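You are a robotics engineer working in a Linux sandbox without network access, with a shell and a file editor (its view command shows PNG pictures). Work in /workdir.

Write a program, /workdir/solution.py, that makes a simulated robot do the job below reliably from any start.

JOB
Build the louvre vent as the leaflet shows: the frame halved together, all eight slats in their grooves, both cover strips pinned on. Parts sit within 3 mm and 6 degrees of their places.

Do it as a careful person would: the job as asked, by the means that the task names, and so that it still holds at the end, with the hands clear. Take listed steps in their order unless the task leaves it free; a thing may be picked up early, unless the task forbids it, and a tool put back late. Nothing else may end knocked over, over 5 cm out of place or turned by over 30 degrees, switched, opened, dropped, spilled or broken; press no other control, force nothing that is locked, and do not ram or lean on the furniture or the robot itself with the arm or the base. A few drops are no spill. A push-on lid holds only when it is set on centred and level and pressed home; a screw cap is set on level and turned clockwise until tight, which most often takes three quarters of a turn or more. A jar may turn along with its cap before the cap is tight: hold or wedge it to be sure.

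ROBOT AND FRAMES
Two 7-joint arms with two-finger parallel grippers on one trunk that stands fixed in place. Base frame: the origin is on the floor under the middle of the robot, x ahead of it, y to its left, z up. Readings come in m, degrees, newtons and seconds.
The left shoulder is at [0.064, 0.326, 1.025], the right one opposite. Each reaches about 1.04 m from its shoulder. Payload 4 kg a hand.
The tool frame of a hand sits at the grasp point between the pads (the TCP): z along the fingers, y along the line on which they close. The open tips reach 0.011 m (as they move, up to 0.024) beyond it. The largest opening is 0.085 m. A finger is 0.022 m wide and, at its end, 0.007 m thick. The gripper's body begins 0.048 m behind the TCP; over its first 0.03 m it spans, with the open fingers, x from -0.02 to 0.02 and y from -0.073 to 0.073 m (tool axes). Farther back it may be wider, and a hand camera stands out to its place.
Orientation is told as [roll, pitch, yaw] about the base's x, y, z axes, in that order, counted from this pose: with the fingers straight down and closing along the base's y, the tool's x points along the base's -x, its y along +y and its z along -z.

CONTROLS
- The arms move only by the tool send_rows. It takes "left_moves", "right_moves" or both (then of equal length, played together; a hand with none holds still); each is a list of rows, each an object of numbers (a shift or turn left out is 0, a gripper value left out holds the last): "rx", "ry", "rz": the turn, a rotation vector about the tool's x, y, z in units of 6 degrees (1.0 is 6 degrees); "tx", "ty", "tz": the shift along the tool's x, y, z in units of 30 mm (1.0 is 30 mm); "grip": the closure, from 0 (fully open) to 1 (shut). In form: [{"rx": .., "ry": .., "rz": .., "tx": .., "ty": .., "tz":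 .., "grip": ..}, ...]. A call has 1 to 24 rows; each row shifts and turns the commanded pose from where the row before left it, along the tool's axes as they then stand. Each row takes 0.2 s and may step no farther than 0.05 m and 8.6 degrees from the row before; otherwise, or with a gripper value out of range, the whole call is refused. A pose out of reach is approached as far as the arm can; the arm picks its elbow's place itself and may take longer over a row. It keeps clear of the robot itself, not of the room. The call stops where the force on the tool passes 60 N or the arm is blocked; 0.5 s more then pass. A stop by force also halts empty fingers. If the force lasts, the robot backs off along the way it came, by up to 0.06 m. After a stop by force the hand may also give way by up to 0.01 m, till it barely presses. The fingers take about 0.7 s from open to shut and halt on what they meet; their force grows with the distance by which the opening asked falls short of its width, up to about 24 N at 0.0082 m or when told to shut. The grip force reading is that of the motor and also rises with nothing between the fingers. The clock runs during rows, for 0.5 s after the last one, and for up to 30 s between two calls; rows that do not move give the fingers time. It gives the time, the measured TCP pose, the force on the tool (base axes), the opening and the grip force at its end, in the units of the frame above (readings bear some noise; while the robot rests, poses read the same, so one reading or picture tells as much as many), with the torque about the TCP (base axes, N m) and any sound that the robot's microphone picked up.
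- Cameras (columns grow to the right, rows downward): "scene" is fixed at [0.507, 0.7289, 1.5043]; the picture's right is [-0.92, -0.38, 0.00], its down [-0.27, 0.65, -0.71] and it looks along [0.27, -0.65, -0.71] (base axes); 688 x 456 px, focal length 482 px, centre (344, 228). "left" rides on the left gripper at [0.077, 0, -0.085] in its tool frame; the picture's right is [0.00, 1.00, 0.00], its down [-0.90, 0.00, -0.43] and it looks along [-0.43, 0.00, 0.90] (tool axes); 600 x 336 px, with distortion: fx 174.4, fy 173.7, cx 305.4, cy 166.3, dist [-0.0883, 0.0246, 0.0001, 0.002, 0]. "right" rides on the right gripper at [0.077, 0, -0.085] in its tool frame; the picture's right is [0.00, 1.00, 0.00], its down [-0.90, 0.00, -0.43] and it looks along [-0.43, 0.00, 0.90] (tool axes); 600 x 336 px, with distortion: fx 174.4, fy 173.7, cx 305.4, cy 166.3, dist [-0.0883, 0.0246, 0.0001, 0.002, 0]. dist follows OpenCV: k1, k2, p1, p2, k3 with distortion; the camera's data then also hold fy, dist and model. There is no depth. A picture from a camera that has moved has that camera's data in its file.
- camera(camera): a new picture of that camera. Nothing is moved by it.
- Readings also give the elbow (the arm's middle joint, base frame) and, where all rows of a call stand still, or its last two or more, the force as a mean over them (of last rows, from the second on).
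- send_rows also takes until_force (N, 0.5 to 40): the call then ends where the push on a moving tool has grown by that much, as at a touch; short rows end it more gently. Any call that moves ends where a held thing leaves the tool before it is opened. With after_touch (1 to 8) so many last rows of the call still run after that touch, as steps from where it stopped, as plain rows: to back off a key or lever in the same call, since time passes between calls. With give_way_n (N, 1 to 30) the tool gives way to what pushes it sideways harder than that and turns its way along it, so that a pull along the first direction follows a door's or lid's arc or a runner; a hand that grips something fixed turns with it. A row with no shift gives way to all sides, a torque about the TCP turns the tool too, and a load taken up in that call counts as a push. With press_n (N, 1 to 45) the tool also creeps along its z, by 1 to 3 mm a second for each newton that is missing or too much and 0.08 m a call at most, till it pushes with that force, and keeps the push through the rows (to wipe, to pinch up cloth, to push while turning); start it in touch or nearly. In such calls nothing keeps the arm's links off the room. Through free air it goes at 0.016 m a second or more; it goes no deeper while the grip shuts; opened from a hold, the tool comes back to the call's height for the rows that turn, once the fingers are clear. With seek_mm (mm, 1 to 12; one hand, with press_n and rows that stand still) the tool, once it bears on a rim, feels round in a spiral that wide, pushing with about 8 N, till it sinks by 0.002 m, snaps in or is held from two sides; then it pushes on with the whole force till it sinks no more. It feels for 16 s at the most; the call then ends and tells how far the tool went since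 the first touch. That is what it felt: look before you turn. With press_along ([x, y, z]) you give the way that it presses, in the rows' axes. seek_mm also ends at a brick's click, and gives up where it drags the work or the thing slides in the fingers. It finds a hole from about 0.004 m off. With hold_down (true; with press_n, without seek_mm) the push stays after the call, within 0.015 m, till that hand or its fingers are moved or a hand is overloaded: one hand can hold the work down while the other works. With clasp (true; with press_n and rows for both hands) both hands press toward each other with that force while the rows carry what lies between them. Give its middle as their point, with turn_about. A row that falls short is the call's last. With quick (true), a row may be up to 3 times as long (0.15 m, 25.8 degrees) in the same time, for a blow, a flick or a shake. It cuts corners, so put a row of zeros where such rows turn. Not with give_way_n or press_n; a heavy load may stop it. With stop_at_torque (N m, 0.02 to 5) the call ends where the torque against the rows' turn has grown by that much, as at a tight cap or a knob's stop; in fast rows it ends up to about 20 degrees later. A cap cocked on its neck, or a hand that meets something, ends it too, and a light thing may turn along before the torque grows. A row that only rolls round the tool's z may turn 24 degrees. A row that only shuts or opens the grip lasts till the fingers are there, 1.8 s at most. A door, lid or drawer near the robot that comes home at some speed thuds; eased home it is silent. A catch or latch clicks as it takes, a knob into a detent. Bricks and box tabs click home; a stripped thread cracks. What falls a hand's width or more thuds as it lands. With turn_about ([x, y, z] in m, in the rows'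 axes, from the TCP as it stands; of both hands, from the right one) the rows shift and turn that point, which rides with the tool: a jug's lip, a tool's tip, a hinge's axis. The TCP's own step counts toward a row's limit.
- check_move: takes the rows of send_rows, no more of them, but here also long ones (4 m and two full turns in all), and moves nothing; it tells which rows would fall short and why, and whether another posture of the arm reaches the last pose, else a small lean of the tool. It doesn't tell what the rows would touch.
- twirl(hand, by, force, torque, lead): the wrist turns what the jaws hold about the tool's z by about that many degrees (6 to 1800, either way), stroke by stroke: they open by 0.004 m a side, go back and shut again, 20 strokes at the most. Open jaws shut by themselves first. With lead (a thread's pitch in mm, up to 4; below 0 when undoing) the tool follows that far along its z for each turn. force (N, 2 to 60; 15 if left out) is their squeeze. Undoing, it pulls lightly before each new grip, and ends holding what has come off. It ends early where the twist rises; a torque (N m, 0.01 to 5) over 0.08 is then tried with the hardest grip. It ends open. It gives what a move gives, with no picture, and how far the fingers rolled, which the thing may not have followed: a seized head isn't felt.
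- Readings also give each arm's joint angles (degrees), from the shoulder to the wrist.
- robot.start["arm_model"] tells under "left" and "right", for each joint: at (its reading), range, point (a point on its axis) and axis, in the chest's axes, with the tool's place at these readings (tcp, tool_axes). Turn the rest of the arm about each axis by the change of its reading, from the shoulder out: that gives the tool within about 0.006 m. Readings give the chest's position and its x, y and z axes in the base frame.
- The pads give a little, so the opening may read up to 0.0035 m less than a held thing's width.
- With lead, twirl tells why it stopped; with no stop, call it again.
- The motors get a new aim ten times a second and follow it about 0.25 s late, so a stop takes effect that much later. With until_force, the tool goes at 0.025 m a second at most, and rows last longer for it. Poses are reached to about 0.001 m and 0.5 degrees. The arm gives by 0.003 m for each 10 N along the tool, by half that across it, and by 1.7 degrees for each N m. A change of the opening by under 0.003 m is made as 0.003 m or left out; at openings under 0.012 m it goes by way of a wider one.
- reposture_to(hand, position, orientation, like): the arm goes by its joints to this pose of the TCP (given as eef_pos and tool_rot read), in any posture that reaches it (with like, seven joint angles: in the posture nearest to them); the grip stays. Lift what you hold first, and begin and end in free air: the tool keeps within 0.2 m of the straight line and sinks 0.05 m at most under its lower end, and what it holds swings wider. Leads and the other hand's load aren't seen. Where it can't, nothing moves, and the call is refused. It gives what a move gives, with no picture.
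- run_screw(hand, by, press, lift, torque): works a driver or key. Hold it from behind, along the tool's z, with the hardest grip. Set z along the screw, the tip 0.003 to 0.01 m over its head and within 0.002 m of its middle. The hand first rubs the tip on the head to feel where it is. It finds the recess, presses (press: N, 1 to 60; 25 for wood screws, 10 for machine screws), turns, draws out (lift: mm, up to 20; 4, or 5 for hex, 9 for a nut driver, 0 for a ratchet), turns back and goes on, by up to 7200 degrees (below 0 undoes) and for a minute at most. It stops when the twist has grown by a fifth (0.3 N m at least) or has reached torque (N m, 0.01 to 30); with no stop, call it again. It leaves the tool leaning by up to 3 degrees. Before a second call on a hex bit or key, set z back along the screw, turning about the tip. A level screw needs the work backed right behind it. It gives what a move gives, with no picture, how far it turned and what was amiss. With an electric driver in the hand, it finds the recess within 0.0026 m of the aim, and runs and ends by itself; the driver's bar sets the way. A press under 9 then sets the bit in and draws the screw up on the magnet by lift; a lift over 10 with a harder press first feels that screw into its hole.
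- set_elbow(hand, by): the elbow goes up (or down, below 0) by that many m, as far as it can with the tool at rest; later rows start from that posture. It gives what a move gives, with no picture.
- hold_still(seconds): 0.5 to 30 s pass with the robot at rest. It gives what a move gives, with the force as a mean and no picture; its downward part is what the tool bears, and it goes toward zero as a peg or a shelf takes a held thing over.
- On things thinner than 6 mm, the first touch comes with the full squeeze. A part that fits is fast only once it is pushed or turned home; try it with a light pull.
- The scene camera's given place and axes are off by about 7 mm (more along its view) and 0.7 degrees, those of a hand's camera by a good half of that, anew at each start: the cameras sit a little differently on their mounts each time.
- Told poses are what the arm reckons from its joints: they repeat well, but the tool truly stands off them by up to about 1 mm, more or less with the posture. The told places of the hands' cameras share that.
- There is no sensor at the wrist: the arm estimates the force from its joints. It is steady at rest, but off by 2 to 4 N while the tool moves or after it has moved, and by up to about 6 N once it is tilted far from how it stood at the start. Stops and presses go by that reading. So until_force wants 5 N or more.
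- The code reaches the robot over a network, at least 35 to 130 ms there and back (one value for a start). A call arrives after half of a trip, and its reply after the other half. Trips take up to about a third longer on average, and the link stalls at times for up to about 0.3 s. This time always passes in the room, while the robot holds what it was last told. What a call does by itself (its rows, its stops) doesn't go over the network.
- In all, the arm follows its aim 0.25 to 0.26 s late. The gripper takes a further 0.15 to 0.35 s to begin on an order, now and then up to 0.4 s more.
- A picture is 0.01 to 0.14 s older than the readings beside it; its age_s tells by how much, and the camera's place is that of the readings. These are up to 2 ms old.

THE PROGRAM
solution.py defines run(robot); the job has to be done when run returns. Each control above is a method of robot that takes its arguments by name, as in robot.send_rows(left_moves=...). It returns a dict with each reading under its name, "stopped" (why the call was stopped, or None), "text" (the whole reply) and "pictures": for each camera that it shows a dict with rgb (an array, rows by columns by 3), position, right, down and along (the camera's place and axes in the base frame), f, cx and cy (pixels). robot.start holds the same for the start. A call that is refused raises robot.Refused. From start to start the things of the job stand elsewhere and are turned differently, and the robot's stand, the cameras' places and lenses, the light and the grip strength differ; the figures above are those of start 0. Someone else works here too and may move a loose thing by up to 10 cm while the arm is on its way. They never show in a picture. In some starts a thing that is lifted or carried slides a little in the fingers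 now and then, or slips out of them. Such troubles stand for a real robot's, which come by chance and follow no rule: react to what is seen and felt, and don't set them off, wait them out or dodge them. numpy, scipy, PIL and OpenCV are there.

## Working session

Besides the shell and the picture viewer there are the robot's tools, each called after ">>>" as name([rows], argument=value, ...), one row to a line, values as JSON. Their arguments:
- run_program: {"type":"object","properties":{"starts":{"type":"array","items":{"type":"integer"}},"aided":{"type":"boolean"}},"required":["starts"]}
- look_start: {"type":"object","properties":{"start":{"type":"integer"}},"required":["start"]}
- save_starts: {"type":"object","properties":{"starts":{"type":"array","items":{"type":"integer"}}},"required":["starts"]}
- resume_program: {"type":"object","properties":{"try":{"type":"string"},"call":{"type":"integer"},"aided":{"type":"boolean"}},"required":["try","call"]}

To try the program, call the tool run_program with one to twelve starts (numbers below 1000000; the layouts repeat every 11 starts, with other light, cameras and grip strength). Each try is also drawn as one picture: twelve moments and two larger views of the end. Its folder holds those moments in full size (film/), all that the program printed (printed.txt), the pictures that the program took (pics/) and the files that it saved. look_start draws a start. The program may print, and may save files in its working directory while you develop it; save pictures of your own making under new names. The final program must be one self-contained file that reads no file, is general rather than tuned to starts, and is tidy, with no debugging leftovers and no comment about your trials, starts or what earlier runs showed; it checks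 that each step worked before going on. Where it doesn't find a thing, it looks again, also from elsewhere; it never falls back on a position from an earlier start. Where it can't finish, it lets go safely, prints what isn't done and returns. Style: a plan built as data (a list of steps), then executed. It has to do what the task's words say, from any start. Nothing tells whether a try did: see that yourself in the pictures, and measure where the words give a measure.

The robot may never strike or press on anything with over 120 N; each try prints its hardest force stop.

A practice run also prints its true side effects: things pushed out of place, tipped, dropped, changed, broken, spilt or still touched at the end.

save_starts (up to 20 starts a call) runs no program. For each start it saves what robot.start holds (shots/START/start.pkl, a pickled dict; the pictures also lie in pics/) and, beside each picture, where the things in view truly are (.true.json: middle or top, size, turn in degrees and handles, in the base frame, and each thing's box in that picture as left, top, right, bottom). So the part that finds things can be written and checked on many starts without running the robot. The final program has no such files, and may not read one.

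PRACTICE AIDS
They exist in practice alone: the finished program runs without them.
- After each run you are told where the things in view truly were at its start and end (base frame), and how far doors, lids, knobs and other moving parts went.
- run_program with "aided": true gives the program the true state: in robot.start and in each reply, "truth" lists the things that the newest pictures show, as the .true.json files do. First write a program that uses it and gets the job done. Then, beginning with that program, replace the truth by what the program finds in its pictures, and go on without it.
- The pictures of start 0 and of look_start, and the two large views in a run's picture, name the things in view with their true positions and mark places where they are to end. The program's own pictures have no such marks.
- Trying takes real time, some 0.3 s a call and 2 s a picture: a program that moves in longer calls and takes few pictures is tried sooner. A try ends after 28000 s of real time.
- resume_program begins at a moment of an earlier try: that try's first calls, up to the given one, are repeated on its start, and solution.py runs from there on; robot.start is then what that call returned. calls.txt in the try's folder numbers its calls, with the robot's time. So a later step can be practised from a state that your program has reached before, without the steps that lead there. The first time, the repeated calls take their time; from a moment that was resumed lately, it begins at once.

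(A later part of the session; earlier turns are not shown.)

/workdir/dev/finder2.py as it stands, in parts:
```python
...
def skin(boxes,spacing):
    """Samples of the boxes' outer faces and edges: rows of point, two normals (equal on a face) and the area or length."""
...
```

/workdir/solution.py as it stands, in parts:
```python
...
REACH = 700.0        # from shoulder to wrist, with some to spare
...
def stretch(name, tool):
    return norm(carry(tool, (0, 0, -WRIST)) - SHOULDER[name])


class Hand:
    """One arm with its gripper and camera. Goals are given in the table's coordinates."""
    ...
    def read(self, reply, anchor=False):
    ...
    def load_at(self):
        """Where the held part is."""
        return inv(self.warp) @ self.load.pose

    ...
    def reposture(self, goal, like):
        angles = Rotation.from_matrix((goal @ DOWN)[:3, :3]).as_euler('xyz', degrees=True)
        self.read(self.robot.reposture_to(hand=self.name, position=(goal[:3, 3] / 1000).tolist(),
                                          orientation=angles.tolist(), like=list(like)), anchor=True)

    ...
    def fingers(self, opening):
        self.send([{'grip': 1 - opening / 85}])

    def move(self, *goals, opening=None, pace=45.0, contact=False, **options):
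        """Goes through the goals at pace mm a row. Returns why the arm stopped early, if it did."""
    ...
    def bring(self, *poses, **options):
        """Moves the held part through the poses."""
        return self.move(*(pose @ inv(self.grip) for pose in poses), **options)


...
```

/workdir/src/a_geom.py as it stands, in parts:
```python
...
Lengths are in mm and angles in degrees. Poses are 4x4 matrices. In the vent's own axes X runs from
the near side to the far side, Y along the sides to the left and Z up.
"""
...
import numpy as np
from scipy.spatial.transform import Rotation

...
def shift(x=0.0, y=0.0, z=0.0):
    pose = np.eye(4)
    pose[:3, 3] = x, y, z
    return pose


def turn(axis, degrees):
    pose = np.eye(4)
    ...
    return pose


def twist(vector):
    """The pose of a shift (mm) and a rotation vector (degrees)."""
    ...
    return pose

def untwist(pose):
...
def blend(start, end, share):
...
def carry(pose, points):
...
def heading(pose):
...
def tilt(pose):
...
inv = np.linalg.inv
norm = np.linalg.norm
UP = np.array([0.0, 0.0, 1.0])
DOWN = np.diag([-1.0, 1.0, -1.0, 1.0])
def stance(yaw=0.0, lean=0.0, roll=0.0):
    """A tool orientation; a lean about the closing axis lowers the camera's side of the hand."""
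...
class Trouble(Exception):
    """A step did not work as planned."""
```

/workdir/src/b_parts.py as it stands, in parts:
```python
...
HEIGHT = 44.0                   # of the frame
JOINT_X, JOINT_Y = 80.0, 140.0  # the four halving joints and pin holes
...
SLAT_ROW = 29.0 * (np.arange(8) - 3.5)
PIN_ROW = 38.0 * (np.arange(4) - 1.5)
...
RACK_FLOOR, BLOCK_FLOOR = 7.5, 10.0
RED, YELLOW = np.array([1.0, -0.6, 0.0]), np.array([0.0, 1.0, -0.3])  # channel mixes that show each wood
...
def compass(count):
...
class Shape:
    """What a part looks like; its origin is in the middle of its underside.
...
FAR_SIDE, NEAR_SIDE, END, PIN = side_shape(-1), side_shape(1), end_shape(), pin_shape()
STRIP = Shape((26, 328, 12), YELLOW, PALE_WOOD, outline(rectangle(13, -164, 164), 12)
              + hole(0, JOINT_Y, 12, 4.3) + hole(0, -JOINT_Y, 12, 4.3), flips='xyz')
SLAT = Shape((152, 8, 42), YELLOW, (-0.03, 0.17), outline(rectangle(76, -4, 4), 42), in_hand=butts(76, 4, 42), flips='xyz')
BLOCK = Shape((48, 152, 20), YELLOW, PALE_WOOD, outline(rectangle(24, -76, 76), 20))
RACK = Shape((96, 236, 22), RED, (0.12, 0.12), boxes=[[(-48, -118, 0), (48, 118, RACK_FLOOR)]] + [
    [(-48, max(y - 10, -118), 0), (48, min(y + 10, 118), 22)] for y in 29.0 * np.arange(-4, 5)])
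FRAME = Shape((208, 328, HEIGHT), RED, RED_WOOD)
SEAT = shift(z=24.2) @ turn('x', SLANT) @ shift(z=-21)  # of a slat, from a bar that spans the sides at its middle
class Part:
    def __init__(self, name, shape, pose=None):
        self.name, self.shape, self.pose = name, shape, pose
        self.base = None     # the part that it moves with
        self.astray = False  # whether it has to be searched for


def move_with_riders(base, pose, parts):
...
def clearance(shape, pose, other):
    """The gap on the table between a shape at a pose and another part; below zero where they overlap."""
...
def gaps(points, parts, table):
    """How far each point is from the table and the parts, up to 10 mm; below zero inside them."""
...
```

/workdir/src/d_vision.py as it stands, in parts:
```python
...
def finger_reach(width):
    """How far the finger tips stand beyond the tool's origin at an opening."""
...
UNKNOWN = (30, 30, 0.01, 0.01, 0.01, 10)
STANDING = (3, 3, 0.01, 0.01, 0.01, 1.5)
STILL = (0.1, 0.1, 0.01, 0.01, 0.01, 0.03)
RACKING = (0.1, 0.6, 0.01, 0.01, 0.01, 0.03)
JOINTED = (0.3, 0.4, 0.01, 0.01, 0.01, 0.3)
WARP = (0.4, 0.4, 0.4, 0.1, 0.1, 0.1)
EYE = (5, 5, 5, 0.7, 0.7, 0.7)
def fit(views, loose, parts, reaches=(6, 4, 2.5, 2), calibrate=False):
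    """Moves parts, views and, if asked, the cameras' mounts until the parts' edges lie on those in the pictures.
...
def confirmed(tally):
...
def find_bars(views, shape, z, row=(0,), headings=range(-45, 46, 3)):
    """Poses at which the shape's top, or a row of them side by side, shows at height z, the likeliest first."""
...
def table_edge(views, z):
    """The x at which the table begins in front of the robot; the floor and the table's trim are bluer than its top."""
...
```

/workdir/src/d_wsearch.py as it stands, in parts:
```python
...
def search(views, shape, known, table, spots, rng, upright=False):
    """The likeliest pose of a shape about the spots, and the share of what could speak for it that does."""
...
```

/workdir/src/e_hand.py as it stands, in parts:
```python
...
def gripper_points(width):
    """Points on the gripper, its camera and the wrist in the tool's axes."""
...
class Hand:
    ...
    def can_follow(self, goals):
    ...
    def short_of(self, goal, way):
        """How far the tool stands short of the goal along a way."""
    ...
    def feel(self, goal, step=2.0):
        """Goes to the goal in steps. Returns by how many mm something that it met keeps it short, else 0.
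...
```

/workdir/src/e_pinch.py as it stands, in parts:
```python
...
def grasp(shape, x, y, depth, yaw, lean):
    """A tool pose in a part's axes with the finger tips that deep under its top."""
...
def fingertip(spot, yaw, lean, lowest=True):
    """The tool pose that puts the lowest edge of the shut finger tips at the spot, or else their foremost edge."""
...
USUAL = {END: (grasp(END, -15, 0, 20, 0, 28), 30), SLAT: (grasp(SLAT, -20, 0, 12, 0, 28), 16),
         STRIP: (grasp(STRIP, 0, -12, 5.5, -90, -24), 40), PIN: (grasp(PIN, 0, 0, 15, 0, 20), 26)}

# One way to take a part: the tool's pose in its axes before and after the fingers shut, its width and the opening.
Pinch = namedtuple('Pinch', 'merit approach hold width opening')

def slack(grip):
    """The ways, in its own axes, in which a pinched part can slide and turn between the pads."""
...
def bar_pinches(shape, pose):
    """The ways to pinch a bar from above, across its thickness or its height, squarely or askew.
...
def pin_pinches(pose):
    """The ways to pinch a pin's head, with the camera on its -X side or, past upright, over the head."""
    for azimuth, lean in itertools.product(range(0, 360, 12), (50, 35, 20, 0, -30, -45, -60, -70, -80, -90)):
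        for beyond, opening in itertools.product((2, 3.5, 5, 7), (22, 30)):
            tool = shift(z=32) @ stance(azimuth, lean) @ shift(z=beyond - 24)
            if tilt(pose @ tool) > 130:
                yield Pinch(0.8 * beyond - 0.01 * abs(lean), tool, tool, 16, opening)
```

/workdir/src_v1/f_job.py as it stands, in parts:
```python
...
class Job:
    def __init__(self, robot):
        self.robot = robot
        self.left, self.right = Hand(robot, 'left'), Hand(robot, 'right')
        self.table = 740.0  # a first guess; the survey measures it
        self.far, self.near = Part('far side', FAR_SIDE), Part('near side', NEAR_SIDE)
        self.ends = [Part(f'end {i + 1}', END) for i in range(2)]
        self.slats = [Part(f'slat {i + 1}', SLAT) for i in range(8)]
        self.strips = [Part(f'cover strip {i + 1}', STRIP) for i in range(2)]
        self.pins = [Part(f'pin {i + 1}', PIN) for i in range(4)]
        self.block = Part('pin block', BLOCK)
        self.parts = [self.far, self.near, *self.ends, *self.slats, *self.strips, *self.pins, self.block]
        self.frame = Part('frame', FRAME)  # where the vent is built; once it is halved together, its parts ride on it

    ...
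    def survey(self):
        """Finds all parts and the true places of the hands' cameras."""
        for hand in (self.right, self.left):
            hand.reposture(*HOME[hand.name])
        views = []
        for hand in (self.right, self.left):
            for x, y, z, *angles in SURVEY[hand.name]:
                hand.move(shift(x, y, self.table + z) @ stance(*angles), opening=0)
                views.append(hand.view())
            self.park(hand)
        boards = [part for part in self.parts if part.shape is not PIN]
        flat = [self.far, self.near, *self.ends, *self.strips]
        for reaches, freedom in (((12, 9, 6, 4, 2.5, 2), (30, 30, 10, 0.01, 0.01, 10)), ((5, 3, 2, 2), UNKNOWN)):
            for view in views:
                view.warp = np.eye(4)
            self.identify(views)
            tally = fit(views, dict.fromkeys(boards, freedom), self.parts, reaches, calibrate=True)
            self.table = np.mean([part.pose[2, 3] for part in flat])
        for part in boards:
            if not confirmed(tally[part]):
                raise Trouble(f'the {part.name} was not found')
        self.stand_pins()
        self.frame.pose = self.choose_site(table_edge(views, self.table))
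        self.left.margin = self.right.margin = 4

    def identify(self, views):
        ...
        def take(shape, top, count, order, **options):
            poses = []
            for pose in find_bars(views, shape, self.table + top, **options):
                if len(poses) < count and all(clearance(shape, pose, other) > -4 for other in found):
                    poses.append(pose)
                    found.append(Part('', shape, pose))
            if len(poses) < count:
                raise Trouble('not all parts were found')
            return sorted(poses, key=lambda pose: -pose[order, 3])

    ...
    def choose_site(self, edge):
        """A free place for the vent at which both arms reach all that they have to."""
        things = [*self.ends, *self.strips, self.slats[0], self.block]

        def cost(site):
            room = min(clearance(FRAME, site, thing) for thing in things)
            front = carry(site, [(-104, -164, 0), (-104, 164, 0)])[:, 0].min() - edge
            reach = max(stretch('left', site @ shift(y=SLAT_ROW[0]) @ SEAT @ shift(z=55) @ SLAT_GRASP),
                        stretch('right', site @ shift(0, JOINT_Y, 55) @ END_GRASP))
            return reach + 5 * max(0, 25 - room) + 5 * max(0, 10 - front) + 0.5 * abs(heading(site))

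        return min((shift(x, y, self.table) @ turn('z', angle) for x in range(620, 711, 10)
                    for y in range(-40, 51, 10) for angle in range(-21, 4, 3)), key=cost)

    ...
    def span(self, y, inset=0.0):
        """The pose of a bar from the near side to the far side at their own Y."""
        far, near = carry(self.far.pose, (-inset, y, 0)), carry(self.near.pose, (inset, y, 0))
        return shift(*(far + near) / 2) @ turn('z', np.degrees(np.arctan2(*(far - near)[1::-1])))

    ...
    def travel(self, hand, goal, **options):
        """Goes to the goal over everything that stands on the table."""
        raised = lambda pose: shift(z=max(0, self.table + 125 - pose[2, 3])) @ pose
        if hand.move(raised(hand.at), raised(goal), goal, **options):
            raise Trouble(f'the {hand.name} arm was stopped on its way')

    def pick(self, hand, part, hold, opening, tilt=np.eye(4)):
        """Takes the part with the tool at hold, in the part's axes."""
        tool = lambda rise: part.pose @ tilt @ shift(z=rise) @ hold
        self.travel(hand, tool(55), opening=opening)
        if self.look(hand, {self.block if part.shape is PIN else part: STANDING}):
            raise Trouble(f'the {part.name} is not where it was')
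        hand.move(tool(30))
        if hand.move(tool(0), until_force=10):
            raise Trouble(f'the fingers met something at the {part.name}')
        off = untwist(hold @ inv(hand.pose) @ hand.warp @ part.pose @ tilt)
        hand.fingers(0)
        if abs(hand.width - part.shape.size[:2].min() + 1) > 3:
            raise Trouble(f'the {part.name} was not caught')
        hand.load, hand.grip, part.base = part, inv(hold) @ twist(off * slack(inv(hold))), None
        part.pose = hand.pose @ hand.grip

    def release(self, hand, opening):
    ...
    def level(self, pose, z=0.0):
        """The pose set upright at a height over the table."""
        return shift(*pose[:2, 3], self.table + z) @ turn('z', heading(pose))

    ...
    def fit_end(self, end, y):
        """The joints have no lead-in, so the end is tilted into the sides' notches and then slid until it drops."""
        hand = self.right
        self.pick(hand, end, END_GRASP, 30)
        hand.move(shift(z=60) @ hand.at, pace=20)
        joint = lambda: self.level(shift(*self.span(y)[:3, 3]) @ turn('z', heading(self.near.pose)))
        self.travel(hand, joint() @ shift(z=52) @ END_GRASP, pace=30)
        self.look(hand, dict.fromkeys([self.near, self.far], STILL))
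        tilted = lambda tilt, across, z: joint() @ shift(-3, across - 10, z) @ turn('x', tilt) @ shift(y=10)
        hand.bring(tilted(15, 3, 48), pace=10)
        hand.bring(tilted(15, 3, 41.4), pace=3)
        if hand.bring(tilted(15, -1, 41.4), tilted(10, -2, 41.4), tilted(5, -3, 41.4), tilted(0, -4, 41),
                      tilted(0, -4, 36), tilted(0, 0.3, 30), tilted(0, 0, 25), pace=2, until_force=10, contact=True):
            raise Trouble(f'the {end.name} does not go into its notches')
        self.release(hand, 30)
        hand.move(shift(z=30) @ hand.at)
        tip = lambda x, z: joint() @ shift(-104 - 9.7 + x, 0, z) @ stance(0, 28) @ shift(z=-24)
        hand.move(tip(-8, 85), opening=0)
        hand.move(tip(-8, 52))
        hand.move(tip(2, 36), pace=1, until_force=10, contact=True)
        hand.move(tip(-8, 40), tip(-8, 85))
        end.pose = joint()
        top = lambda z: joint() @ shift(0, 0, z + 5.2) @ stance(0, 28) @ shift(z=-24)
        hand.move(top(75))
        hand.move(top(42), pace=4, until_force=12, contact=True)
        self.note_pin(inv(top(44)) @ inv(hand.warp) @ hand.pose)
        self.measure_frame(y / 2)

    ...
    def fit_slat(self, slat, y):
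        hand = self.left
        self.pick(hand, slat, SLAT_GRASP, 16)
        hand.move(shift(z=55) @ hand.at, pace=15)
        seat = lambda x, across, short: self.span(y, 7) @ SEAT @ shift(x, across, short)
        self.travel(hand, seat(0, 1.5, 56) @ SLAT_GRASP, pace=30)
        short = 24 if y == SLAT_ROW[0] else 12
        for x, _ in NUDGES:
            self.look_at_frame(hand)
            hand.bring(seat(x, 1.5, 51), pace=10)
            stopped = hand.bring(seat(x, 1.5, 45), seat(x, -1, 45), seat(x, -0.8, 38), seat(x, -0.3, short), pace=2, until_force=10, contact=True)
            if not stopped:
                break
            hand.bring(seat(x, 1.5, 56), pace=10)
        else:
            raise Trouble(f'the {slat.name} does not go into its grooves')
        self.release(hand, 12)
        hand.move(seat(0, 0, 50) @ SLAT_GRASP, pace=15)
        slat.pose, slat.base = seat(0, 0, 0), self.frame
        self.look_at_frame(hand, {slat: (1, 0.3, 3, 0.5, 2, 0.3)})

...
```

```bash
cd /workdir; python - <<'E'
s=open('src/a_geom.py').read()
s=s.replace('''from scipy.spatial.transform import Rotation''','''from scipy.spatial import KDTree
from scipy.spatial.transform import Rotation''')
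open('src/a_geom.py','w').write(s)
s=open('src/b_parts.py').read()
s=s.replace('''        self.astray = False  # whether it has to be searched for
''','''        self.astray = False  # it has to be searched for
        self.upset = False   # it was found lying so that the usual grasp won't do
''')
open('src/b_parts.py','w').write(s)
s=open('src/e_pinch.py').read()
s=s.replace('''    """The ways to pinch a pin's head, with the camera on its -X side or, past upright, over the head."""''','''    """The ways to pinch a pin's head from above. The closing axis then counts as its Y."""''')
s=s.replace('''            tool = shift(z=32) @ stance(azimuth, lean) @ shift(z=beyond - 24)
            if tilt(pose @ tool) > 130:
                yield Pinch(0.8 * beyond - 0.01 * abs(lean), tool, tool, 16, opening)''','''            hold = shift(z=32) @ stance(0, lean) @ shift(z=beyond - 24)
            approach = turn('z', azimuth) @ hold
            if tilt(pose @ approach) > 130:
                yield Pinch(0.8 * beyond - 0.01 * abs(lean), approach, hold, 16, opening)''')
open('src/e_pinch.py','w').write(s)
E
rm src/f_job.py
cat > src/f_bench.py <<'E'


# ---------------------------------------------------------------- the bench: where things are, and the way between them

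HOME = {'left': (shift(480, 360, 1020) @ stance(20), (-27, 26, -60, 79, 22, 88, 135)),
        'right': (shift(480, -400, 1020) @ stance(-60), (-15, 18, -25, 90, 8, 75, 115))}
# Where the hands look over the table from: x, y, height, yaw, lean, roll.
TOUR = {'right': [(660, -130, 210, 0, 12, 0), (700, -250, 140, -20, 30, 15), (690, -380, 200, -90, 0, 12),
                  (720, -260, 130, -170, -25, 0), (690, -70, 160, -90, -20, 15)],
        'left': [(660, 290, 210, 0, 12, 0), (680, 390, 190, 90, 0, -12), (720, 330, 120, 10, 28, -15),
                 (660, 60, 130, -10, 25, 35)]}
# How the left hand looks at one spot from all round: yaw, lean, roll. The right hand mirrors it.
ROUND = [(0, 30, 0), (0, 10, 38), (0, 10, -38), (90, 25, -10), (90, -30, -10)]
# A look is fitted closely first and, failing that, widely: pixels searched in each round, and how freely parts move.
FITS = [((6, 4, 2.5, 2), 1), ((14, 10, 6, 4, 2.5, 2), 4)]
FOUND = 0.2  # the share of clues at which a search has found its part


class Bench:
    def __init__(self, robot):
        self.left, self.right = self.hands = Hand(robot, 'left'), Hand(robot, 'right')
        self.rng = np.random.default_rng(1)
        self.table = 740.0  # a first guess; the survey measures it
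        self.far, self.near = Part('far side', FAR_SIDE), Part('near side', NEAR_SIDE)
        self.ends = [Part(f'end {i + 1}', END) for i in range(2)]
        self.slats = [Part(f'slat {i + 1}', SLAT) for i in range(8)]
        self.strips = [Part(f'cover strip {i + 1}', STRIP) for i in range(2)]
        self.pins = [Part(f'pin {i + 1}', PIN) for i in range(4)]
        self.rack, self.block = Part('slat rack', RACK), Part('pin block', BLOCK)
        self.parts = [self.far, self.near, *self.ends, *self.slats, *self.strips, *self.pins, self.rack, self.block]
        self.frame = Part('frame', FRAME)  # what has been built rides on it
        self.done = set()                  # names of steps; a step that fits a part has that part's name

    def other(self, hand):
        return self.right if hand is self.left else self.left

    def holder(self, part):
        return next((hand for hand in self.hands if hand.load is part), None)

    def known(self, *but):
        """The parts that lie at known places."""
        return [part for part in self.parts
                if part.pose is not None and not part.astray and not self.holder(part) and part not in but]

    def level(self, pose, z=0.0):
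        """The pose set upright at a height over the table."""
        return shift(*pose[:2, 3], self.table + z) @ turn('z', heading(pose))

    def span(self, y, inset=0.0):
        """The pose of a bar from the near side to the far side at their own Y."""
        far, near = carry(self.far.pose, (-inset, y, 0)), carry(self.near.pose, (inset, y, 0))
        return shift(*(far + near) / 2) @ turn('z', np.degrees(np.arctan2(*(far - near)[1::-1])))

    # ------------------------------------------------------------ getting about

    def room(self, tool, opening, parts):
        """The least gap between the gripper at a pose and the table or the parts."""
        return gaps(carry(tool, gripper_points(round(opening))), parts, self.table).min()

    def ceiling(self):
        """The height at which things are carried."""
        tops = [carry(part.pose, part.shape.corners)[:, 2].max() for part in self.known()]
        return max([self.table + (90 if any(part.astray for part in self.parts) else 50), *tops]) + 12

    def way(self, hand, start, goal, load=()):
        """Tool poses that lead to the goal over everything on the table; load holds points that are carried along."""
        points, ceiling = np.array([*gripper_points(40), *load]), self.ceiling() + (0 if len(load) else 15)
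        lack = lambda pose: max(0, ceiling - carry(pose, points)[:, 2].min())
        over, yaws = [start, goal], (hand.yaw(start), hand.yaw(goal))
        if abs(yaws[1] - yaws[0]) > 120:
            y = hand.side * max(0, hand.side * (start + goal)[1, 3] / 2)
            over.insert(1, shift(620, y, self.table + 130) @ stance(np.mean(yaws)))
        over = [shift(z=lack(pose)) @ pose for pose in over]
        sag = max(lack(blend(a, b, 0.5)) for a, b in zip(over, over[1:]))
        return [shift(z=sag) @ pose for pose in over] + [goal]

    def travel(self, hand, goal, opening=None):
        """Takes the tool to the goal; the other hand gets out of the way first unless it holds something."""
        other = self.other(hand)
        if not other.load and norm((other.at - HOME[other.name][0])[:3, 3]) > 20 and goal is not HOME[hand.name][0]:
            self.park(other)
        load = carry(hand.grip, hand.load.shape.corners) if hand.load else ()
        if hand.move(*self.way(hand, hand.at, goal, load), opening=opening, pace=30 if hand.load else 45):
            raise Trouble(f'the {hand.name} arm was stopped on its way')

    def park(self, hand):
        self.travel(hand, HOME[hand.name][0])

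    def view_from(self, hand, tool):
        self.travel(hand, tool, opening=None if hand.load else 0)
        return hand.view()

    # ------------------------------------------------------------ checking on things

    def look(self, hand, loose, needed, stations=()):
        """Measures the loose parts and the hand's load, from where the hand is or from the stations.

        Needed parts that aren't there are marked as astray. Returns the tally of each part's edges.
        """
        views, loose = [self.view_from(hand, tool) for tool in stations] or [hand.view()], dict(loose)
        if hand.load:
            loose[hand.load] = np.where(slack(hand.grip), 4, 0.4) if hand.load.shape is not PIN else (3, 1.5, 1.5, 2, 0.01, 0.01)
        before = {part: part.pose for part in [*self.parts, self.frame]}
        for reaches, ease in FITS:
            eased = {part: np.where(np.greater_equal(free, 1), ease, 1) * free for part, free in loose.items()}
            tally = fit(views, eased, self.known() + [hand.load] * bool(hand.load), reaches)
            tally[self.frame] = sum((tally[part] for part in loose if part.base is self.frame), np.zeros((2, 2)))
            missed = [part for part in needed if not confirmed(tally[part])]
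            if not missed:
                hand.warp = views[-1].warp
                return tally
            for part, pose in before.items():
                part.pose = pose
            for view in views:
                view.warp = np.eye(4)
        for part in missed:
            self.mislay(part)
        raise Trouble(f'the {missed[0].name} is not where it was')

    def mislay(self, part):
        """Marks a part to be searched for. Once the frame has a joint, its bars go astray only with it."""
        if part.base is self.frame and part.shape.colour is RED:
            part = self.frame
        if part is self.frame and not any(end.base is part for end in self.ends):
            self.near.base = self.far.base = None
            self.mislay(self.near)
            part = self.far
        part.astray = True
        self.done.discard(part.name)

    def frame_freedom(self, loosely=False):
        """How freely the frame and the bars on it may move in a look."""
        jointed = all(end.base is self.frame for end in self.ends) and not loosely
        freedoms = {NEAR_SIDE: STILL, FAR_SIDE: RACKING, END: JOINTED, STRIP: LAID} if jointed else {}
        return {self.frame: STANDING, **{part: freedoms.get(part.shape, LAID) for part in self.known()
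                                         if part.base is self.frame and part.shape not in (SLAT, PIN)}}

    # ------------------------------------------------------------ the first look at everything

    def tour(self, wander=0.0):
        return [self.view_from(hand, shift(*self.rng.uniform(-wander, wander, 2)) @ shift(x, y, self.table + z) @ stance(*angles))
                for hand in (self.right, self.left) for x, y, z, *angles in TOUR[hand.name]]

    def survey(self):
        """Finds all parts, the table's height, the true places of the hands' cameras and a site for the vent."""
        again = self.far.pose is not None
        for hand in (self.right, self.left):
            if again:
                self.park(hand)
            hand.reposture(*HOME[hand.name])
        views = self.tour(20 * again)
        boards = [part for part in self.parts if len(part.shape.edges)]
        self.identify(views)
        fit(views, dict.fromkeys(boards, (30, 30, 10, 0.01, 0.01, 10)), boards, (12, 9, 6, 4, 2.5, 2), calibrate=True)
        self.table = np.mean([part.pose[2, 3] for part in [self.far, self.near, *self.ends, *self.strips]])
        self.touch_table()
        for view in views:
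            view.warp = np.eye(4)
        self.identify(views)
        tally = fit(views, dict.fromkeys(boards, UNKNOWN), boards, (5, 3, 2, 2), calibrate=True)
        for part in boards:
            if not confirmed(tally[part]):
                raise Trouble(f'the {part.name} was not found')
        self.rack.pose = self.level(blend(self.slats[0].pose, self.slats[-1].pose, 0.5))
        for slat in self.slats:
            slat.base = self.rack
        self.homes = {part: part.pose for part in self.parts}
        self.frame.pose = self.site = self.choose_site(table_edge(views, self.table))
        self.left.margin = self.right.margin = 4

    def identify(self, views):
        found = []

        def take(shape, top, count, order, **options):
            poses = []
            for pose in find_bars(views, shape, self.table + top, **options):
                if len(poses) < count and all(clearance(shape, pose, other) > -4 for other in found):
                    poses.append(pose)
                    found.append(Part('', shape, pose))
            if len(poses) < count:
                raise Trouble('not all parts were found')
            return sorted(poses, key=lambda pose: -pose[order, 3])

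        self.far.pose, self.near.pose = take(FAR_SIDE, HEIGHT, 2, 0)
        self.ends[0].pose, self.ends[1].pose = take(END, HEIGHT, 2, 1)
        self.strips[0].pose, self.strips[1].pose = take(STRIP, 12, 2, 1, headings=range(-135, -44, 3))
        row, = take(SLAT, RACK_FLOOR + 42, 1, 1, row=SLAT_ROW)
        self.block.pose, = take(BLOCK, 20, 1, 1)
        for slat, y in zip(self.slats, SLAT_ROW):
            slat.pose = row @ shift(y=y)
        for pin, y in zip(self.pins, PIN_ROW):
            pin.pose, pin.base = self.block.pose @ shift(0, y, BLOCK_FLOOR), self.block

    def touch_table(self):
        """Pictures give heights only roughly, so the near side's top is touched."""
        hand = self.right
        tool = lambda z: fingertip(self.level(self.near.pose, HEIGHT + z) @ shift(-2, -40), -90, -15)
        self.travel(hand, tool(6))
        short = hand.feel(tool(-8), 1.5)
        hand.move(tool(30))
        if not 2 < short < 13:
            raise Trouble('the near side was not felt where it was seen')
        self.table += short - 8

    def choose_site(self, edge):
        """A free place for the vent at which both arms reach all that they have to."""
        things = [*self.ends, *self.strips, self.slats[0], self.block]

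        def cost(site):
            room = min(clearance(FRAME, site, thing) for thing in things)
            front = carry(site, [(-104, -164, 0), (-104, 164, 0)])[:, 0].min() - edge
            reach = max(self.left.stretch(site @ shift(y=SLAT_ROW[0]) @ SEAT @ shift(z=55) @ USUAL[SLAT][0]),
                        self.right.stretch(site @ shift(0, JOINT_Y, 55) @ USUAL[END][0]))
            return reach + 5 * max(0, 25 - room) + 5 * max(0, 10 - front) + 0.5 * abs(heading(site))

        return min((shift(x, y, self.table) @ turn('z', angle) for x in range(620, 711, 10)
                    for y in range(-40, 51, 10) for angle in range(-21, 4, 3)), key=cost)

    # ------------------------------------------------------------ searching for what fell or was moved

    def look_round(self, spot):
        """Views of a spot from several sides, fitted to the parts that are known."""
        spot = shift(*spot[:2], self.table + 20)
        hand = min(self.hands, key=lambda hand: (not hand.load, hand.stretch(spot @ DOWN)))
        views = []
        for angles in ROUND + self.rng.uniform(-5, 5, (len(ROUND), 3)):
            tool = spot @ stance(*angles * (hand.side, 1, hand.side)) @ shift(-48, 0, -125)
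            while hand.stretch(tool) > REACH:
                tool = shift(-10, np.clip(330 * hand.side - tool[1, 3], -4, 4)) @ tool
            views.append(self.view_from(hand, tool))
        loose = {part: LAID for part in self.known() if not part.upset and part.base is not self.frame}
        if not self.frame.astray:
            loose.update(self.frame_freedom())
        fit(views, {part: free for part, free in loose.items() if part.shape is not PIN}, self.known())
        return views

    def find(self, part, views):
        """Moves a part, and those that ride on it, to where it is now: near its last place, or else anywhere."""
        riders = [other for other in self.parts if other.base is part]
        shape, known = part.shape, self.known(part, *riders)
        if riders:
            alike = [other for other in [part] * (part is self.block) + riders if other.shape.colour is riders[0].shape.colour]
            boxes = [box + (inv(part.pose) @ other.pose)[:3, 3] for other in alike for box in other.shape.boxes]
            shape = Shape(shape.size, None, alike[0].shape.tint, boxes=boxes)
            known += [other for other in riders if other not in alike and not other.astray and False]
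        middle = lambda pose: (pose @ shape.axes)[:2, 3]
        seek = lambda views, spots: search(views, shape, known, self.table, spots, self.rng, bool(riders))
        pose, share = seek(views, self.rng.normal(middle(part.pose), 60, (80000, 2)))
        if share < FOUND:
            pose, share = seek(views + self.tour(20), self.rng.uniform((510, -560), (900, 560), (250000, 2)))
        if share < 1.5 * FOUND or norm(middle(pose) - middle(part.pose)) > 45:
            pose, share = seek(self.look_round(middle(pose)), self.rng.normal(middle(pose), 15, (30000, 2)))
        if share < FOUND:
            raise Trouble(f'the {part.name} was not found')
        looks_alike = shape.flips + [turn('z', 180)]
        move_with_riders(part, max((pose @ flip for flip in looks_alike),
                                   key=lambda pose: 3 * pose[2, 2] + np.trace(pose[:3, :3].T @ part.pose[:3, :3])), self.parts)

    def locate(self, part):
        """Finds a part that is astray. If it stood in the rack or the block, that may be what has moved."""
        views, base = self.look_round((part.pose @ part.shape.axes)[:3, 3]), part.base
        if base in (self.rack, self.block):
            before = part.pose
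            self.find(base, views)
            if norm((part.pose - before)[:3, 3]) > 4:
                part.astray = False
                return
        part.base = None
        self.find(part, views)
        part.astray = False
        if part is not self.frame:
            part.upset = not self.stands_ready(part)

    def stands_ready(self, part):
        """Whether a part that was found stands upright on something, within reach of its usual grasp."""
        floor = min((0, RACK_FLOOR, HEIGHT / 2, HEIGHT), key=lambda z: abs(self.table + z - part.pose[2, 3]))
        pose = self.level(part.pose, floor)
        if part.shape is PIN or abs(carry(pose, part.shape.corners) - carry(part.pose, part.shape.corners)).max() > 4.5:
            return False
        hand = self.left if part.shape is SLAT else self.right
        hold, opening = USUAL.get(part.shape, (SIDE_GRASP, 40))
        for flipped in (pose, pose @ turn('z', 180))[:len(part.shape.flips)]:
            if hand.reaches(flipped @ hold) and self.room(flipped @ hold, opening, self.known(part)) > 1:
                part.pose = flipped
                return True
        return False
E
python - <<'E'
s=open('/workdir/src/f_bench.py').read()
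s=s.replace('''            known += [other for other in riders if other not in alike and not other.astray and False]
''','')
open('/workdir/src/f_bench.py','w').write(s)
s=open('/workdir/src/d_vision.py').read()
s=s.replace('''STILL = (0.1''','''LAID = (1, 1, 0.01, 0.01, 0.01, 0.4)
STILL = (0.1''')
s=s.replace('''WARP = (''','''GROOVED = (1, 0.3, 3, 0.5, 2, 0.3)
WARP = (''')
open('/workdir/src/d_vision.py','w').write(s)
s=open('/workdir/src/e_pinch.py').read()
s=s.replace('''
# One way to take''','''SIDE_GRASP = grasp(FAR_SIDE, 0, -20, 24, -90, -24)

# One way to take''')
open('/workdir/src/e_pinch.py','w').write(s)
E
cat > src/g_handling.py <<'E'


# ---------------------------------------------------------------- taking parts and putting them down

Leg = namedtuple('Leg', 'pose hold rest')  # a held part goes to pose; there the other hand takes it at hold, or it rests
PIN_LET_GO = HEIGHT - 4.5                  # the height of a pin's tip when the fingers let it drop home


class Handling(Bench):
    def pick(self, hand, part, hold=None, opening=None, roll=np.eye(4)):
        """Takes a part that stands upright, by its usual grasp unless another is given."""
        if hold is None:
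            hold, opening = USUAL[part.shape]
        tool = lambda rise: part.pose @ roll @ shift(z=rise) @ hold
        sighted = part.base if part.shape is PIN else part
        self.travel(hand, tool(55), opening)
        self.look(hand, {sighted: STANDING}, [sighted])
        self.done.discard(part.name)
        hand.move(tool(30))
        stopped = hand.move(tool(0), until_force=10, contact=True) or hand.short_of(tool(0), -UP) > 2.5
        off = untwist(hold @ inv(hand.pose) @ hand.warp @ part.pose @ roll)
        if not stopped:
            hand.fingers(0)
        if stopped or abs(hand.width - part.shape.size[:2].min() + 1) > 3:
            self.back_out(hand, opening, tool(55), part)
        hand.take(part, inv(hold) @ twist(off * slack(inv(hold))))

    def back_out(self, hand, opening, goal, part):
        hand.fingers(opening)
        hand.move(goal, pace=15)
        self.mislay(part)
        raise Trouble(f'the {part.name} was not caught')

    def note_grip(self, hand, tally):
        """After a look: takes on where the load was seen. Returns how far its nearer corners have slid in the fingers."""
        corners = carry(hand.grip, hand.load.shape.corners)
        nearer = np.argsort(norm(corners - (77, 0, -85), axis=1))[:4]
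        grip = inv(hand.pose) @ hand.load.pose
        slid = norm(carry(grip, hand.load.shape.corners) - corners, axis=1)[nearer].max()
        seen = confirmed(tally[hand.load])
        if seen and hand.load.shape is not SLAT:
            hand.grip = grip
        hand.load.pose = hand.pose @ hand.grip
        return slid if seen else np.inf

    # ------------------------------------------------------------ parts that lie anyhow

    def rests(self, part):
        """Places where a held part can be stood up to be taken anew; for a pin, its hole at every heading."""
        if part.shape is PIN:
            strip, _, y = self.pin_joint(part)
            outward = heading(self.near.pose) / 2 + np.copysign(20, y)
            return [shift(*carry(strip.pose, (0, y, PIN_LET_GO - HEIGHT))) @ turn('z', max(outward, -24) + yaw)
                    for yaw in sorted(range(-180, 180, 15), key=abs)]
        if part.shape is SLAT:
            places = [end.pose @ shift(z=HEIGHT) for end in self.ends]
        elif part.shape is END:
            places = [self.homes[part], self.span(0) @ turn('z', -90)]
        elif part.shape is STRIP:
            places = [self.homes[part], self.strip_side(part).pose @ shift(z=HEIGHT)]
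        else:
            places = [self.site @ shift(JOINT_X if part is self.far else -JOINT_X), self.homes[part]]
        return [place for place in places
                if gaps(carry(shift(z=5) @ place, part.shape.skin[:, :3]), self.known(part), self.table).min() > 4]

    def pin_joint(self, pin):
        """The strip and the end that a pin goes through, and the Y of that joint."""
        row, column = divmod(self.pins.index(pin), 2)
        return self.strips[row], self.ends[1 - column], JOINT_Y * (2 * column - 1)

    def strip_side(self, strip):
        return (self.far, self.near)[self.strips.index(strip)]

    def routes(self, hand, part, hold, width, rests, swaps):
        """Ways to take a part that is held so to a rest, passing it from hand to hand that often."""
        if not swaps:
            for rest, flip in itertools.product(rests, part.shape.flips):
                tool = rest @ flip @ hold
                if tilt(tool) > 80 and hand.reaches(tool) and self.room(shift(z=2) @ tool, width + 10, self.known(part)) > 1.5:
                    yield [Leg(rest @ flip, None, rest)]
            return
        taker, middle = self.other(hand), shift(*self.site[:2, 3], self.ceiling() + 45)
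        facing = middle @ turn('x', 45 * hand.side)
        for roll, yaw in itertools.product(range(45, 360, 90), (0, 180)):
            pose = middle @ turn('x', roll) @ turn('z', yaw) @ inv(part.shape.axes)
            giving, (length, across, deep) = pose @ hold, 2 * carry(inv(facing) @ pose, part.shape.corners).max(0)
            if not hand.reaches(giving) or max(giving[2, 2], hand.side * giving[1, 2]) > -0.2:
                continue
            held_at = carry(inv(middle) @ giving, 24 * UP)[0]
            for x in sorted(held_at + np.array([-48, 48]), key=abs):
                taking = facing @ shift(x, 0, deep / 2 - min(14, 0.45 * deep)) @ stance(0, 22) @ shift(z=-24)
                apart = KDTree(carry(giving, gripper_points(round(width) + 20))).query(carry(taking, gripper_points(50)))[0].min()
                if abs(x) < length / 2 - 14 and taker.reaches(taking) and apart > 8:
                    for onward in self.routes(taker, part, inv(pose) @ taking, across, rests, swaps - 1):
                        yield [Leg(pose, inv(pose) @ taking, None)] + onward

    def all_routes(self, hand, part, hold, width, rests):
        """The routes with the fewest passes first."""
        return itertools.chain.from_iterable(self.routes(hand, part, hold, width, rests, swaps)
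                                             for swaps in range(1 if part.shape is PIN else 3))

    def choose_route(self, hand, part, hold, width, rests, first=()):
        """The first route that the arm can follow after going through the poses in first."""
        for route in itertools.islice(self.all_routes(hand, part, hold, width, rests), 4):
            load = carry(inv(hold), part.shape.corners)
            if hand.can_follow([*first, *self.way(hand, [hand.at, *first][-1], route[0].pose @ hold, load)]):
                return route
        return None

    def choose_pinch(self, part):
        """The hand and the pinch that take the part most surely as it lies, and can bring it to a rest."""
        pinches = list(pin_pinches(part.pose) if part.shape is PIN else bar_pinches(part.shape, part.pose))
        options = [(pinch.merit + 3 * np.cos(np.radians(180 - tilt(part.pose @ pinch.approach))) + self.rng.normal(0, 0.15),
                    hand, pinch) for pinch in pinches for hand in self.hands if hand.reaches(part.pose @ pinch.approach)]
        known, rests, plenty = self.known(), self.rests(part), 4.0
        ranked, best, unroutable = [], -np.inf, 0
        for merit, hand, pinch in sorted(options, key=lambda option: -option[0]):
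            if merit + plenty < best - 1 or len(ranked) > 60 or unroutable > 400:
                break
            tool = part.pose @ pinch.approach
            deepest = tool @ shift(z=finger_reach(pinch.width) - finger_reach(pinch.opening))
            if self.room(deepest, pinch.opening, known) < 0.5:
                continue
            room = min(plenty, *(self.room(tool @ shift(z=-back), pinch.opening, known) for back in (3, 20)))
            if room > 0.5 and merit + room > best - 1:
                route = next(self.all_routes(hand, part, pinch.hold, pinch.width, rests), None)
                unroutable += not route
                if route:
                    ranked.append((merit + room - 1.5 * (len(route) - 1), hand, pinch))
                    best = max(best, ranked[-1][0])
        for _, hand, pinch in sorted(ranked, key=lambda option: -option[0])[:12]:
            tool = part.pose @ pinch.approach
            if self.choose_route(hand, part, pinch.hold, pinch.width, rests, self.way(hand, hand.at, tool)):
                return hand, pinch
        raise Trouble(f'the {part.name} lies where the fingers cannot take it')

    def take_anyhow(self, part):
        """Takes and lifts a part however it lies. Returns the hand that holds it."""
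        hand, pinch = self.choose_pinch(part)
        tool, hand.warp = part.pose @ pinch.approach, np.eye(4)
        self.travel(hand, tool @ shift(z=-45), pinch.opening)
        hand.move(tool @ shift(z=-16), pace=15)
        short = hand.feel(tool)
        if short:
            hand.move(tool @ shift(z=-short - 0.7), contact=True)
        if short < 2.5:
            hand.fingers(0)
        if short >= 2.5 or not 0.65 * pinch.width < hand.width < pinch.width + 5:
            self.back_out(hand, pinch.opening, tool @ shift(z=-45), part)
        hand.take(part, inv(pinch.hold))
        length = (part.pose @ part.shape.axes)[:3, 0]
        out = UP if part.shape is PIN else np.cross(length, np.cross(length, tool[:3, 2]))
        if hand.move(shift(*30 * out / norm(out)) @ hand.at, pace=6, until_force=15):
            hand.release(10)
            self.back_out(hand, pinch.opening, tool @ shift(z=-45), part)
        return hand

    def put_aside(self, hand):
        """Stands the hand's load on a rest, from where it can be taken the usual way."""
        part = hand.load
        route = part.shape is not PIN and self.choose_route(hand, part, inv(hand.grip), hand.width, self.rests(part))
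        for leg in route or ():
            if leg.hold is not None:
                hand = self.pass_over(hand, leg)
        if route:
            self.travel(hand, shift(z=9) @ leg.pose @ inv(hand.grip))
        self.set_down(hand)
        if route:
            part.pose, part.upset = leg.rest, False
        else:
            self.mislay(part)

    def set_down(self, hand):
        """Lowers the load until it bears on something, lets go and draws back."""
        goal = shift(z=self.table - 6 - carry(hand.load_at, hand.load.shape.corners)[:, 2].min()) @ hand.at
        hand.move(shift(z=hand.feel(goal) - 0.5) @ goal, contact=True)
        hand.release(12)
        hand.move(hand.at @ shift(z=-45), pace=15)

    def pass_over(self, giver, leg):
        taker, part, tool = self.other(giver), giver.load, leg.pose @ leg.hold
        across = np.ptp(carry(inv(leg.hold), part.shape.corners)[:, 1])
        self.travel(giver, leg.pose @ inv(giver.grip))
        self.travel(taker, tool @ shift(z=-80), across + 28)
        if not taker.move(tool, pace=15, until_force=10):
            taker.fingers(0)
        caught = across - 4 < taker.width < across + 12
        if caught:
            giver.release(20)
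            taker.take(part, inv(leg.hold))
        else:
            taker.fingers(across + 28)
        leaver = giver if caught else taker
        leaver.move(leaver.at @ shift(z=-80), pace=20)
        self.park(leaver)
        if not caught:
            raise Trouble(f'the {part.name} could not be passed to the other hand')
        return taker

    def make_ready(self, part):
        if part.upset:
            self.put_aside(self.take_anyhow(part))
            if part.astray:
                raise Trouble(f'the {part.name} could not be stood up')

    def tidy_up(self, coming=None):
        """Deals with what a mishap left behind. Only a pin stays in the hand, if its own step is coming."""
        for part in [self.frame, *self.parts]:
            if part.astray:
                self.locate(part)
        for hand in self.hands:
            if hand.load and not (hand.load.shape is PIN and hand.load.name == coming):
                self.put_aside(hand)
E
cat > src/h_job.py <<'E'


# ---------------------------------------------------------------- the steps of the leaflet

SLID = 2.0  # mm that a part may slide in the fingers before it is taken anew
# Offsets at which a pin tries the strip's hole and the end's. Its camera tells the tip's place worst along X.
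STRIP_HOPS = [(x, y) for y in (0, 1.6, -1.6) for x in (0, 1.8, -1.8, 3.6, -3.6)[:3 if y else 5]]
END_HOPS = [(0, 0), *(1.7 * compass(6)[:, :2]), *(3 * compass(8)[:, :2])]


class Job(Handling):
    def measure_frame(self, loose=(), needed=()):
        """Looks at all that has been built from above."""
        stations = [self.span(y) @ shift(z=130) @ stance(-90, -20) for y in (-80, 0)]
        bars = self.frame_freedom(loosely=True)
        shown = [part for part in bars if part is not self.frame and not self.covered(part)]
        return self.look(self.right, {**bars, **dict(loose)}, [*shown, *needed], stations)

    def covered(self, side):
        return any(strip.base is self.frame and self.strip_side(strip) is side for strip in self.strips)

    def look_at_frame(self, hand, loose=(), needed=()):
        return self.look(hand, {**self.frame_freedom(), **dict(loose)}, [self.frame, *needed])

    def press(self, hand, spot, above, force, yaw=0, lean=20):
        """Presses with the shut fingers along the spot's Z. Returns how far over the spot they are stopped."""
        tool = lambda z: fingertip(spot @ shift(z=z), yaw, lean)
        hand.move(tool(above + 8), opening=0)
        hand.fingers(0)
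        hand.move(tool(-3), pace=4, until_force=force, contact=True)
        height = hand.short_of(tool(0), -spot[:3, 2])
        hand.move(tool(above + 8))
        return height

    # ------------------------------------------------------------ the sides

    def move_side(self, side, goal, *beside):
        """Takes a side to the pose that goal() gives: sliding it if that is close, else just clear of the table."""
        hand = self.right
        self.make_ready(side)
        for y, angle in [(-20, 0), (-50, 0)] + [(-60, angle) for angle in range(4, 29, 2)]:
            hold = grasp(side.shape, 0, y, 24 - angle / 4, -90, -24)
            roll = shift(-10) @ turn('y', -angle) @ shift(10)
            if hand.stretch(side.pose @ roll @ shift(z=55) @ hold) < REACH - 5:
                break
        start, base = side.pose, side.base
        self.pick(hand, side, hold, 40 + angle, roll)
        lift = 0 if norm((goal() - start)[:3, 3]) < 12 and not angle else 6
        things = [part for part in self.known() if not (base and part.base is base)]
        if any(clearance(side.shape, blend(start, goal(), share), thing) < 5 for share in np.linspace(0.1, 1, 7) for thing in things):
            self.travel(hand, shift(z=6) @ goal() @ inv(hand.grip))
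        else:
            hand.bring(shift(z=lift) @ hand.load_at, pace=10, contact=not lift)
            hand.bring(shift(z=lift) @ goal(), pace=20, contact=not lift)
        self.note_grip(hand, self.look(hand, dict.fromkeys(beside, STANDING), beside))
        hand.bring(shift(z=lift / 2) @ goal(), pace=10, contact=not lift)
        hand.bring(shift(z=-0.7) @ goal(), pace=3, contact=True)
        hand.release(20)
        side.pose, side.base = self.level(side.pose), base
        hand.move(shift(z=50) @ hand.at)
        self.look(hand, dict.fromkeys([side, *beside], STANDING), [side, *beside])

    def lay_far_side(self):
        goal = self.site @ shift(JOINT_X)
        if min(clearance(FAR_SIDE, blend(self.far.pose, goal, share), self.near) for share in (0, 0.5, 1)) < 45:
            self.move_side(self.near, lambda: self.site @ shift(-JOINT_X))
        self.move_side(self.far, lambda: goal)
        self.done.discard(self.near.name)
        if norm((self.far.pose - goal)[:3, 3]) > 6:
            raise Trouble('the far side does not stand at the site')

    def lay_near_side(self):
        self.move_side(self.near, lambda: self.far.pose @ shift(-2 * JOINT_X), self.far)
        self.frame.pose = self.span(0)
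        self.near.base = self.far.base = self.frame

    def side_errors(self, y):
        """By how much the far side stands too far off at a joint, and too far to the left."""
        middle = blend(self.near.pose, self.far.pose, 0.5)
        gap = carry(self.far.pose, (0, y, 0)) - carry(self.near.pose, (0, y, 0))
        return gap @ middle[:3, :2] - (2 * JOINT_X, 0)

    # ------------------------------------------------------------ the ends

    def fit_end(self, index):
        """The joints have no lead-in, so the end is tilted into the sides' notches and then slid until it drops."""
        hand, end, y = self.right, self.ends[index], (JOINT_Y, -JOINT_Y)[index]
        self.make_ready(end)
        self.measure_frame()
        if (abs(self.side_errors(y)) > (1.3, 2.5)).any():
            self.done.discard(self.near.name)
            raise Trouble('the sides do not stand square to each other')
        self.pick(hand, end)
        joint = lambda: shift(*self.span(y)[:3, 3]) @ turn('z', heading(blend(self.near.pose, self.far.pose, 0.5)))
        tilted = lambda angle, across, z: joint() @ shift(-3, across - 10, z) @ turn('x', angle) @ shift(y=10)
        self.travel(hand, joint() @ shift(z=52) @ inv(hand.grip))
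        if self.note_grip(hand, self.look_at_frame(hand)) > SLID:
            raise Trouble(f'the {end.name} has slid in the fingers')
        hand.bring(tilted(15, 3, 48), pace=10)
        hand.bring(tilted(15, 3, 41.4), pace=3)
        stopped = hand.bring(tilted(15, -1, 41.4), tilted(10, -2, 41.4), tilted(5, -3, 41.4), tilted(0, -4, 41),
                             tilted(0, -4, 36), tilted(0, 0.3, 30), tilted(0, 0, 25), pace=2, until_force=10, contact=True)
        if stopped or self.note_grip(hand, self.look_at_frame(hand)) > 2 * SLID or hand.load_at[2, 3] > self.table + 29:
            hand.move(shift(z=40) @ hand.at, pace=8)
            raise Trouble(f'the {end.name} does not go into its notches')
        hand.release(10)
        end.pose = tilted(0, 0, HEIGHT / 2)
        hand.move(shift(z=30) @ hand.at)
        tip = lambda x, z: fingertip(joint() @ shift(x - 104, 0, z), 0, 28, lowest=False)
        hand.move(tip(-8, 90), opening=0)
        hand.move(tip(-8, 57))
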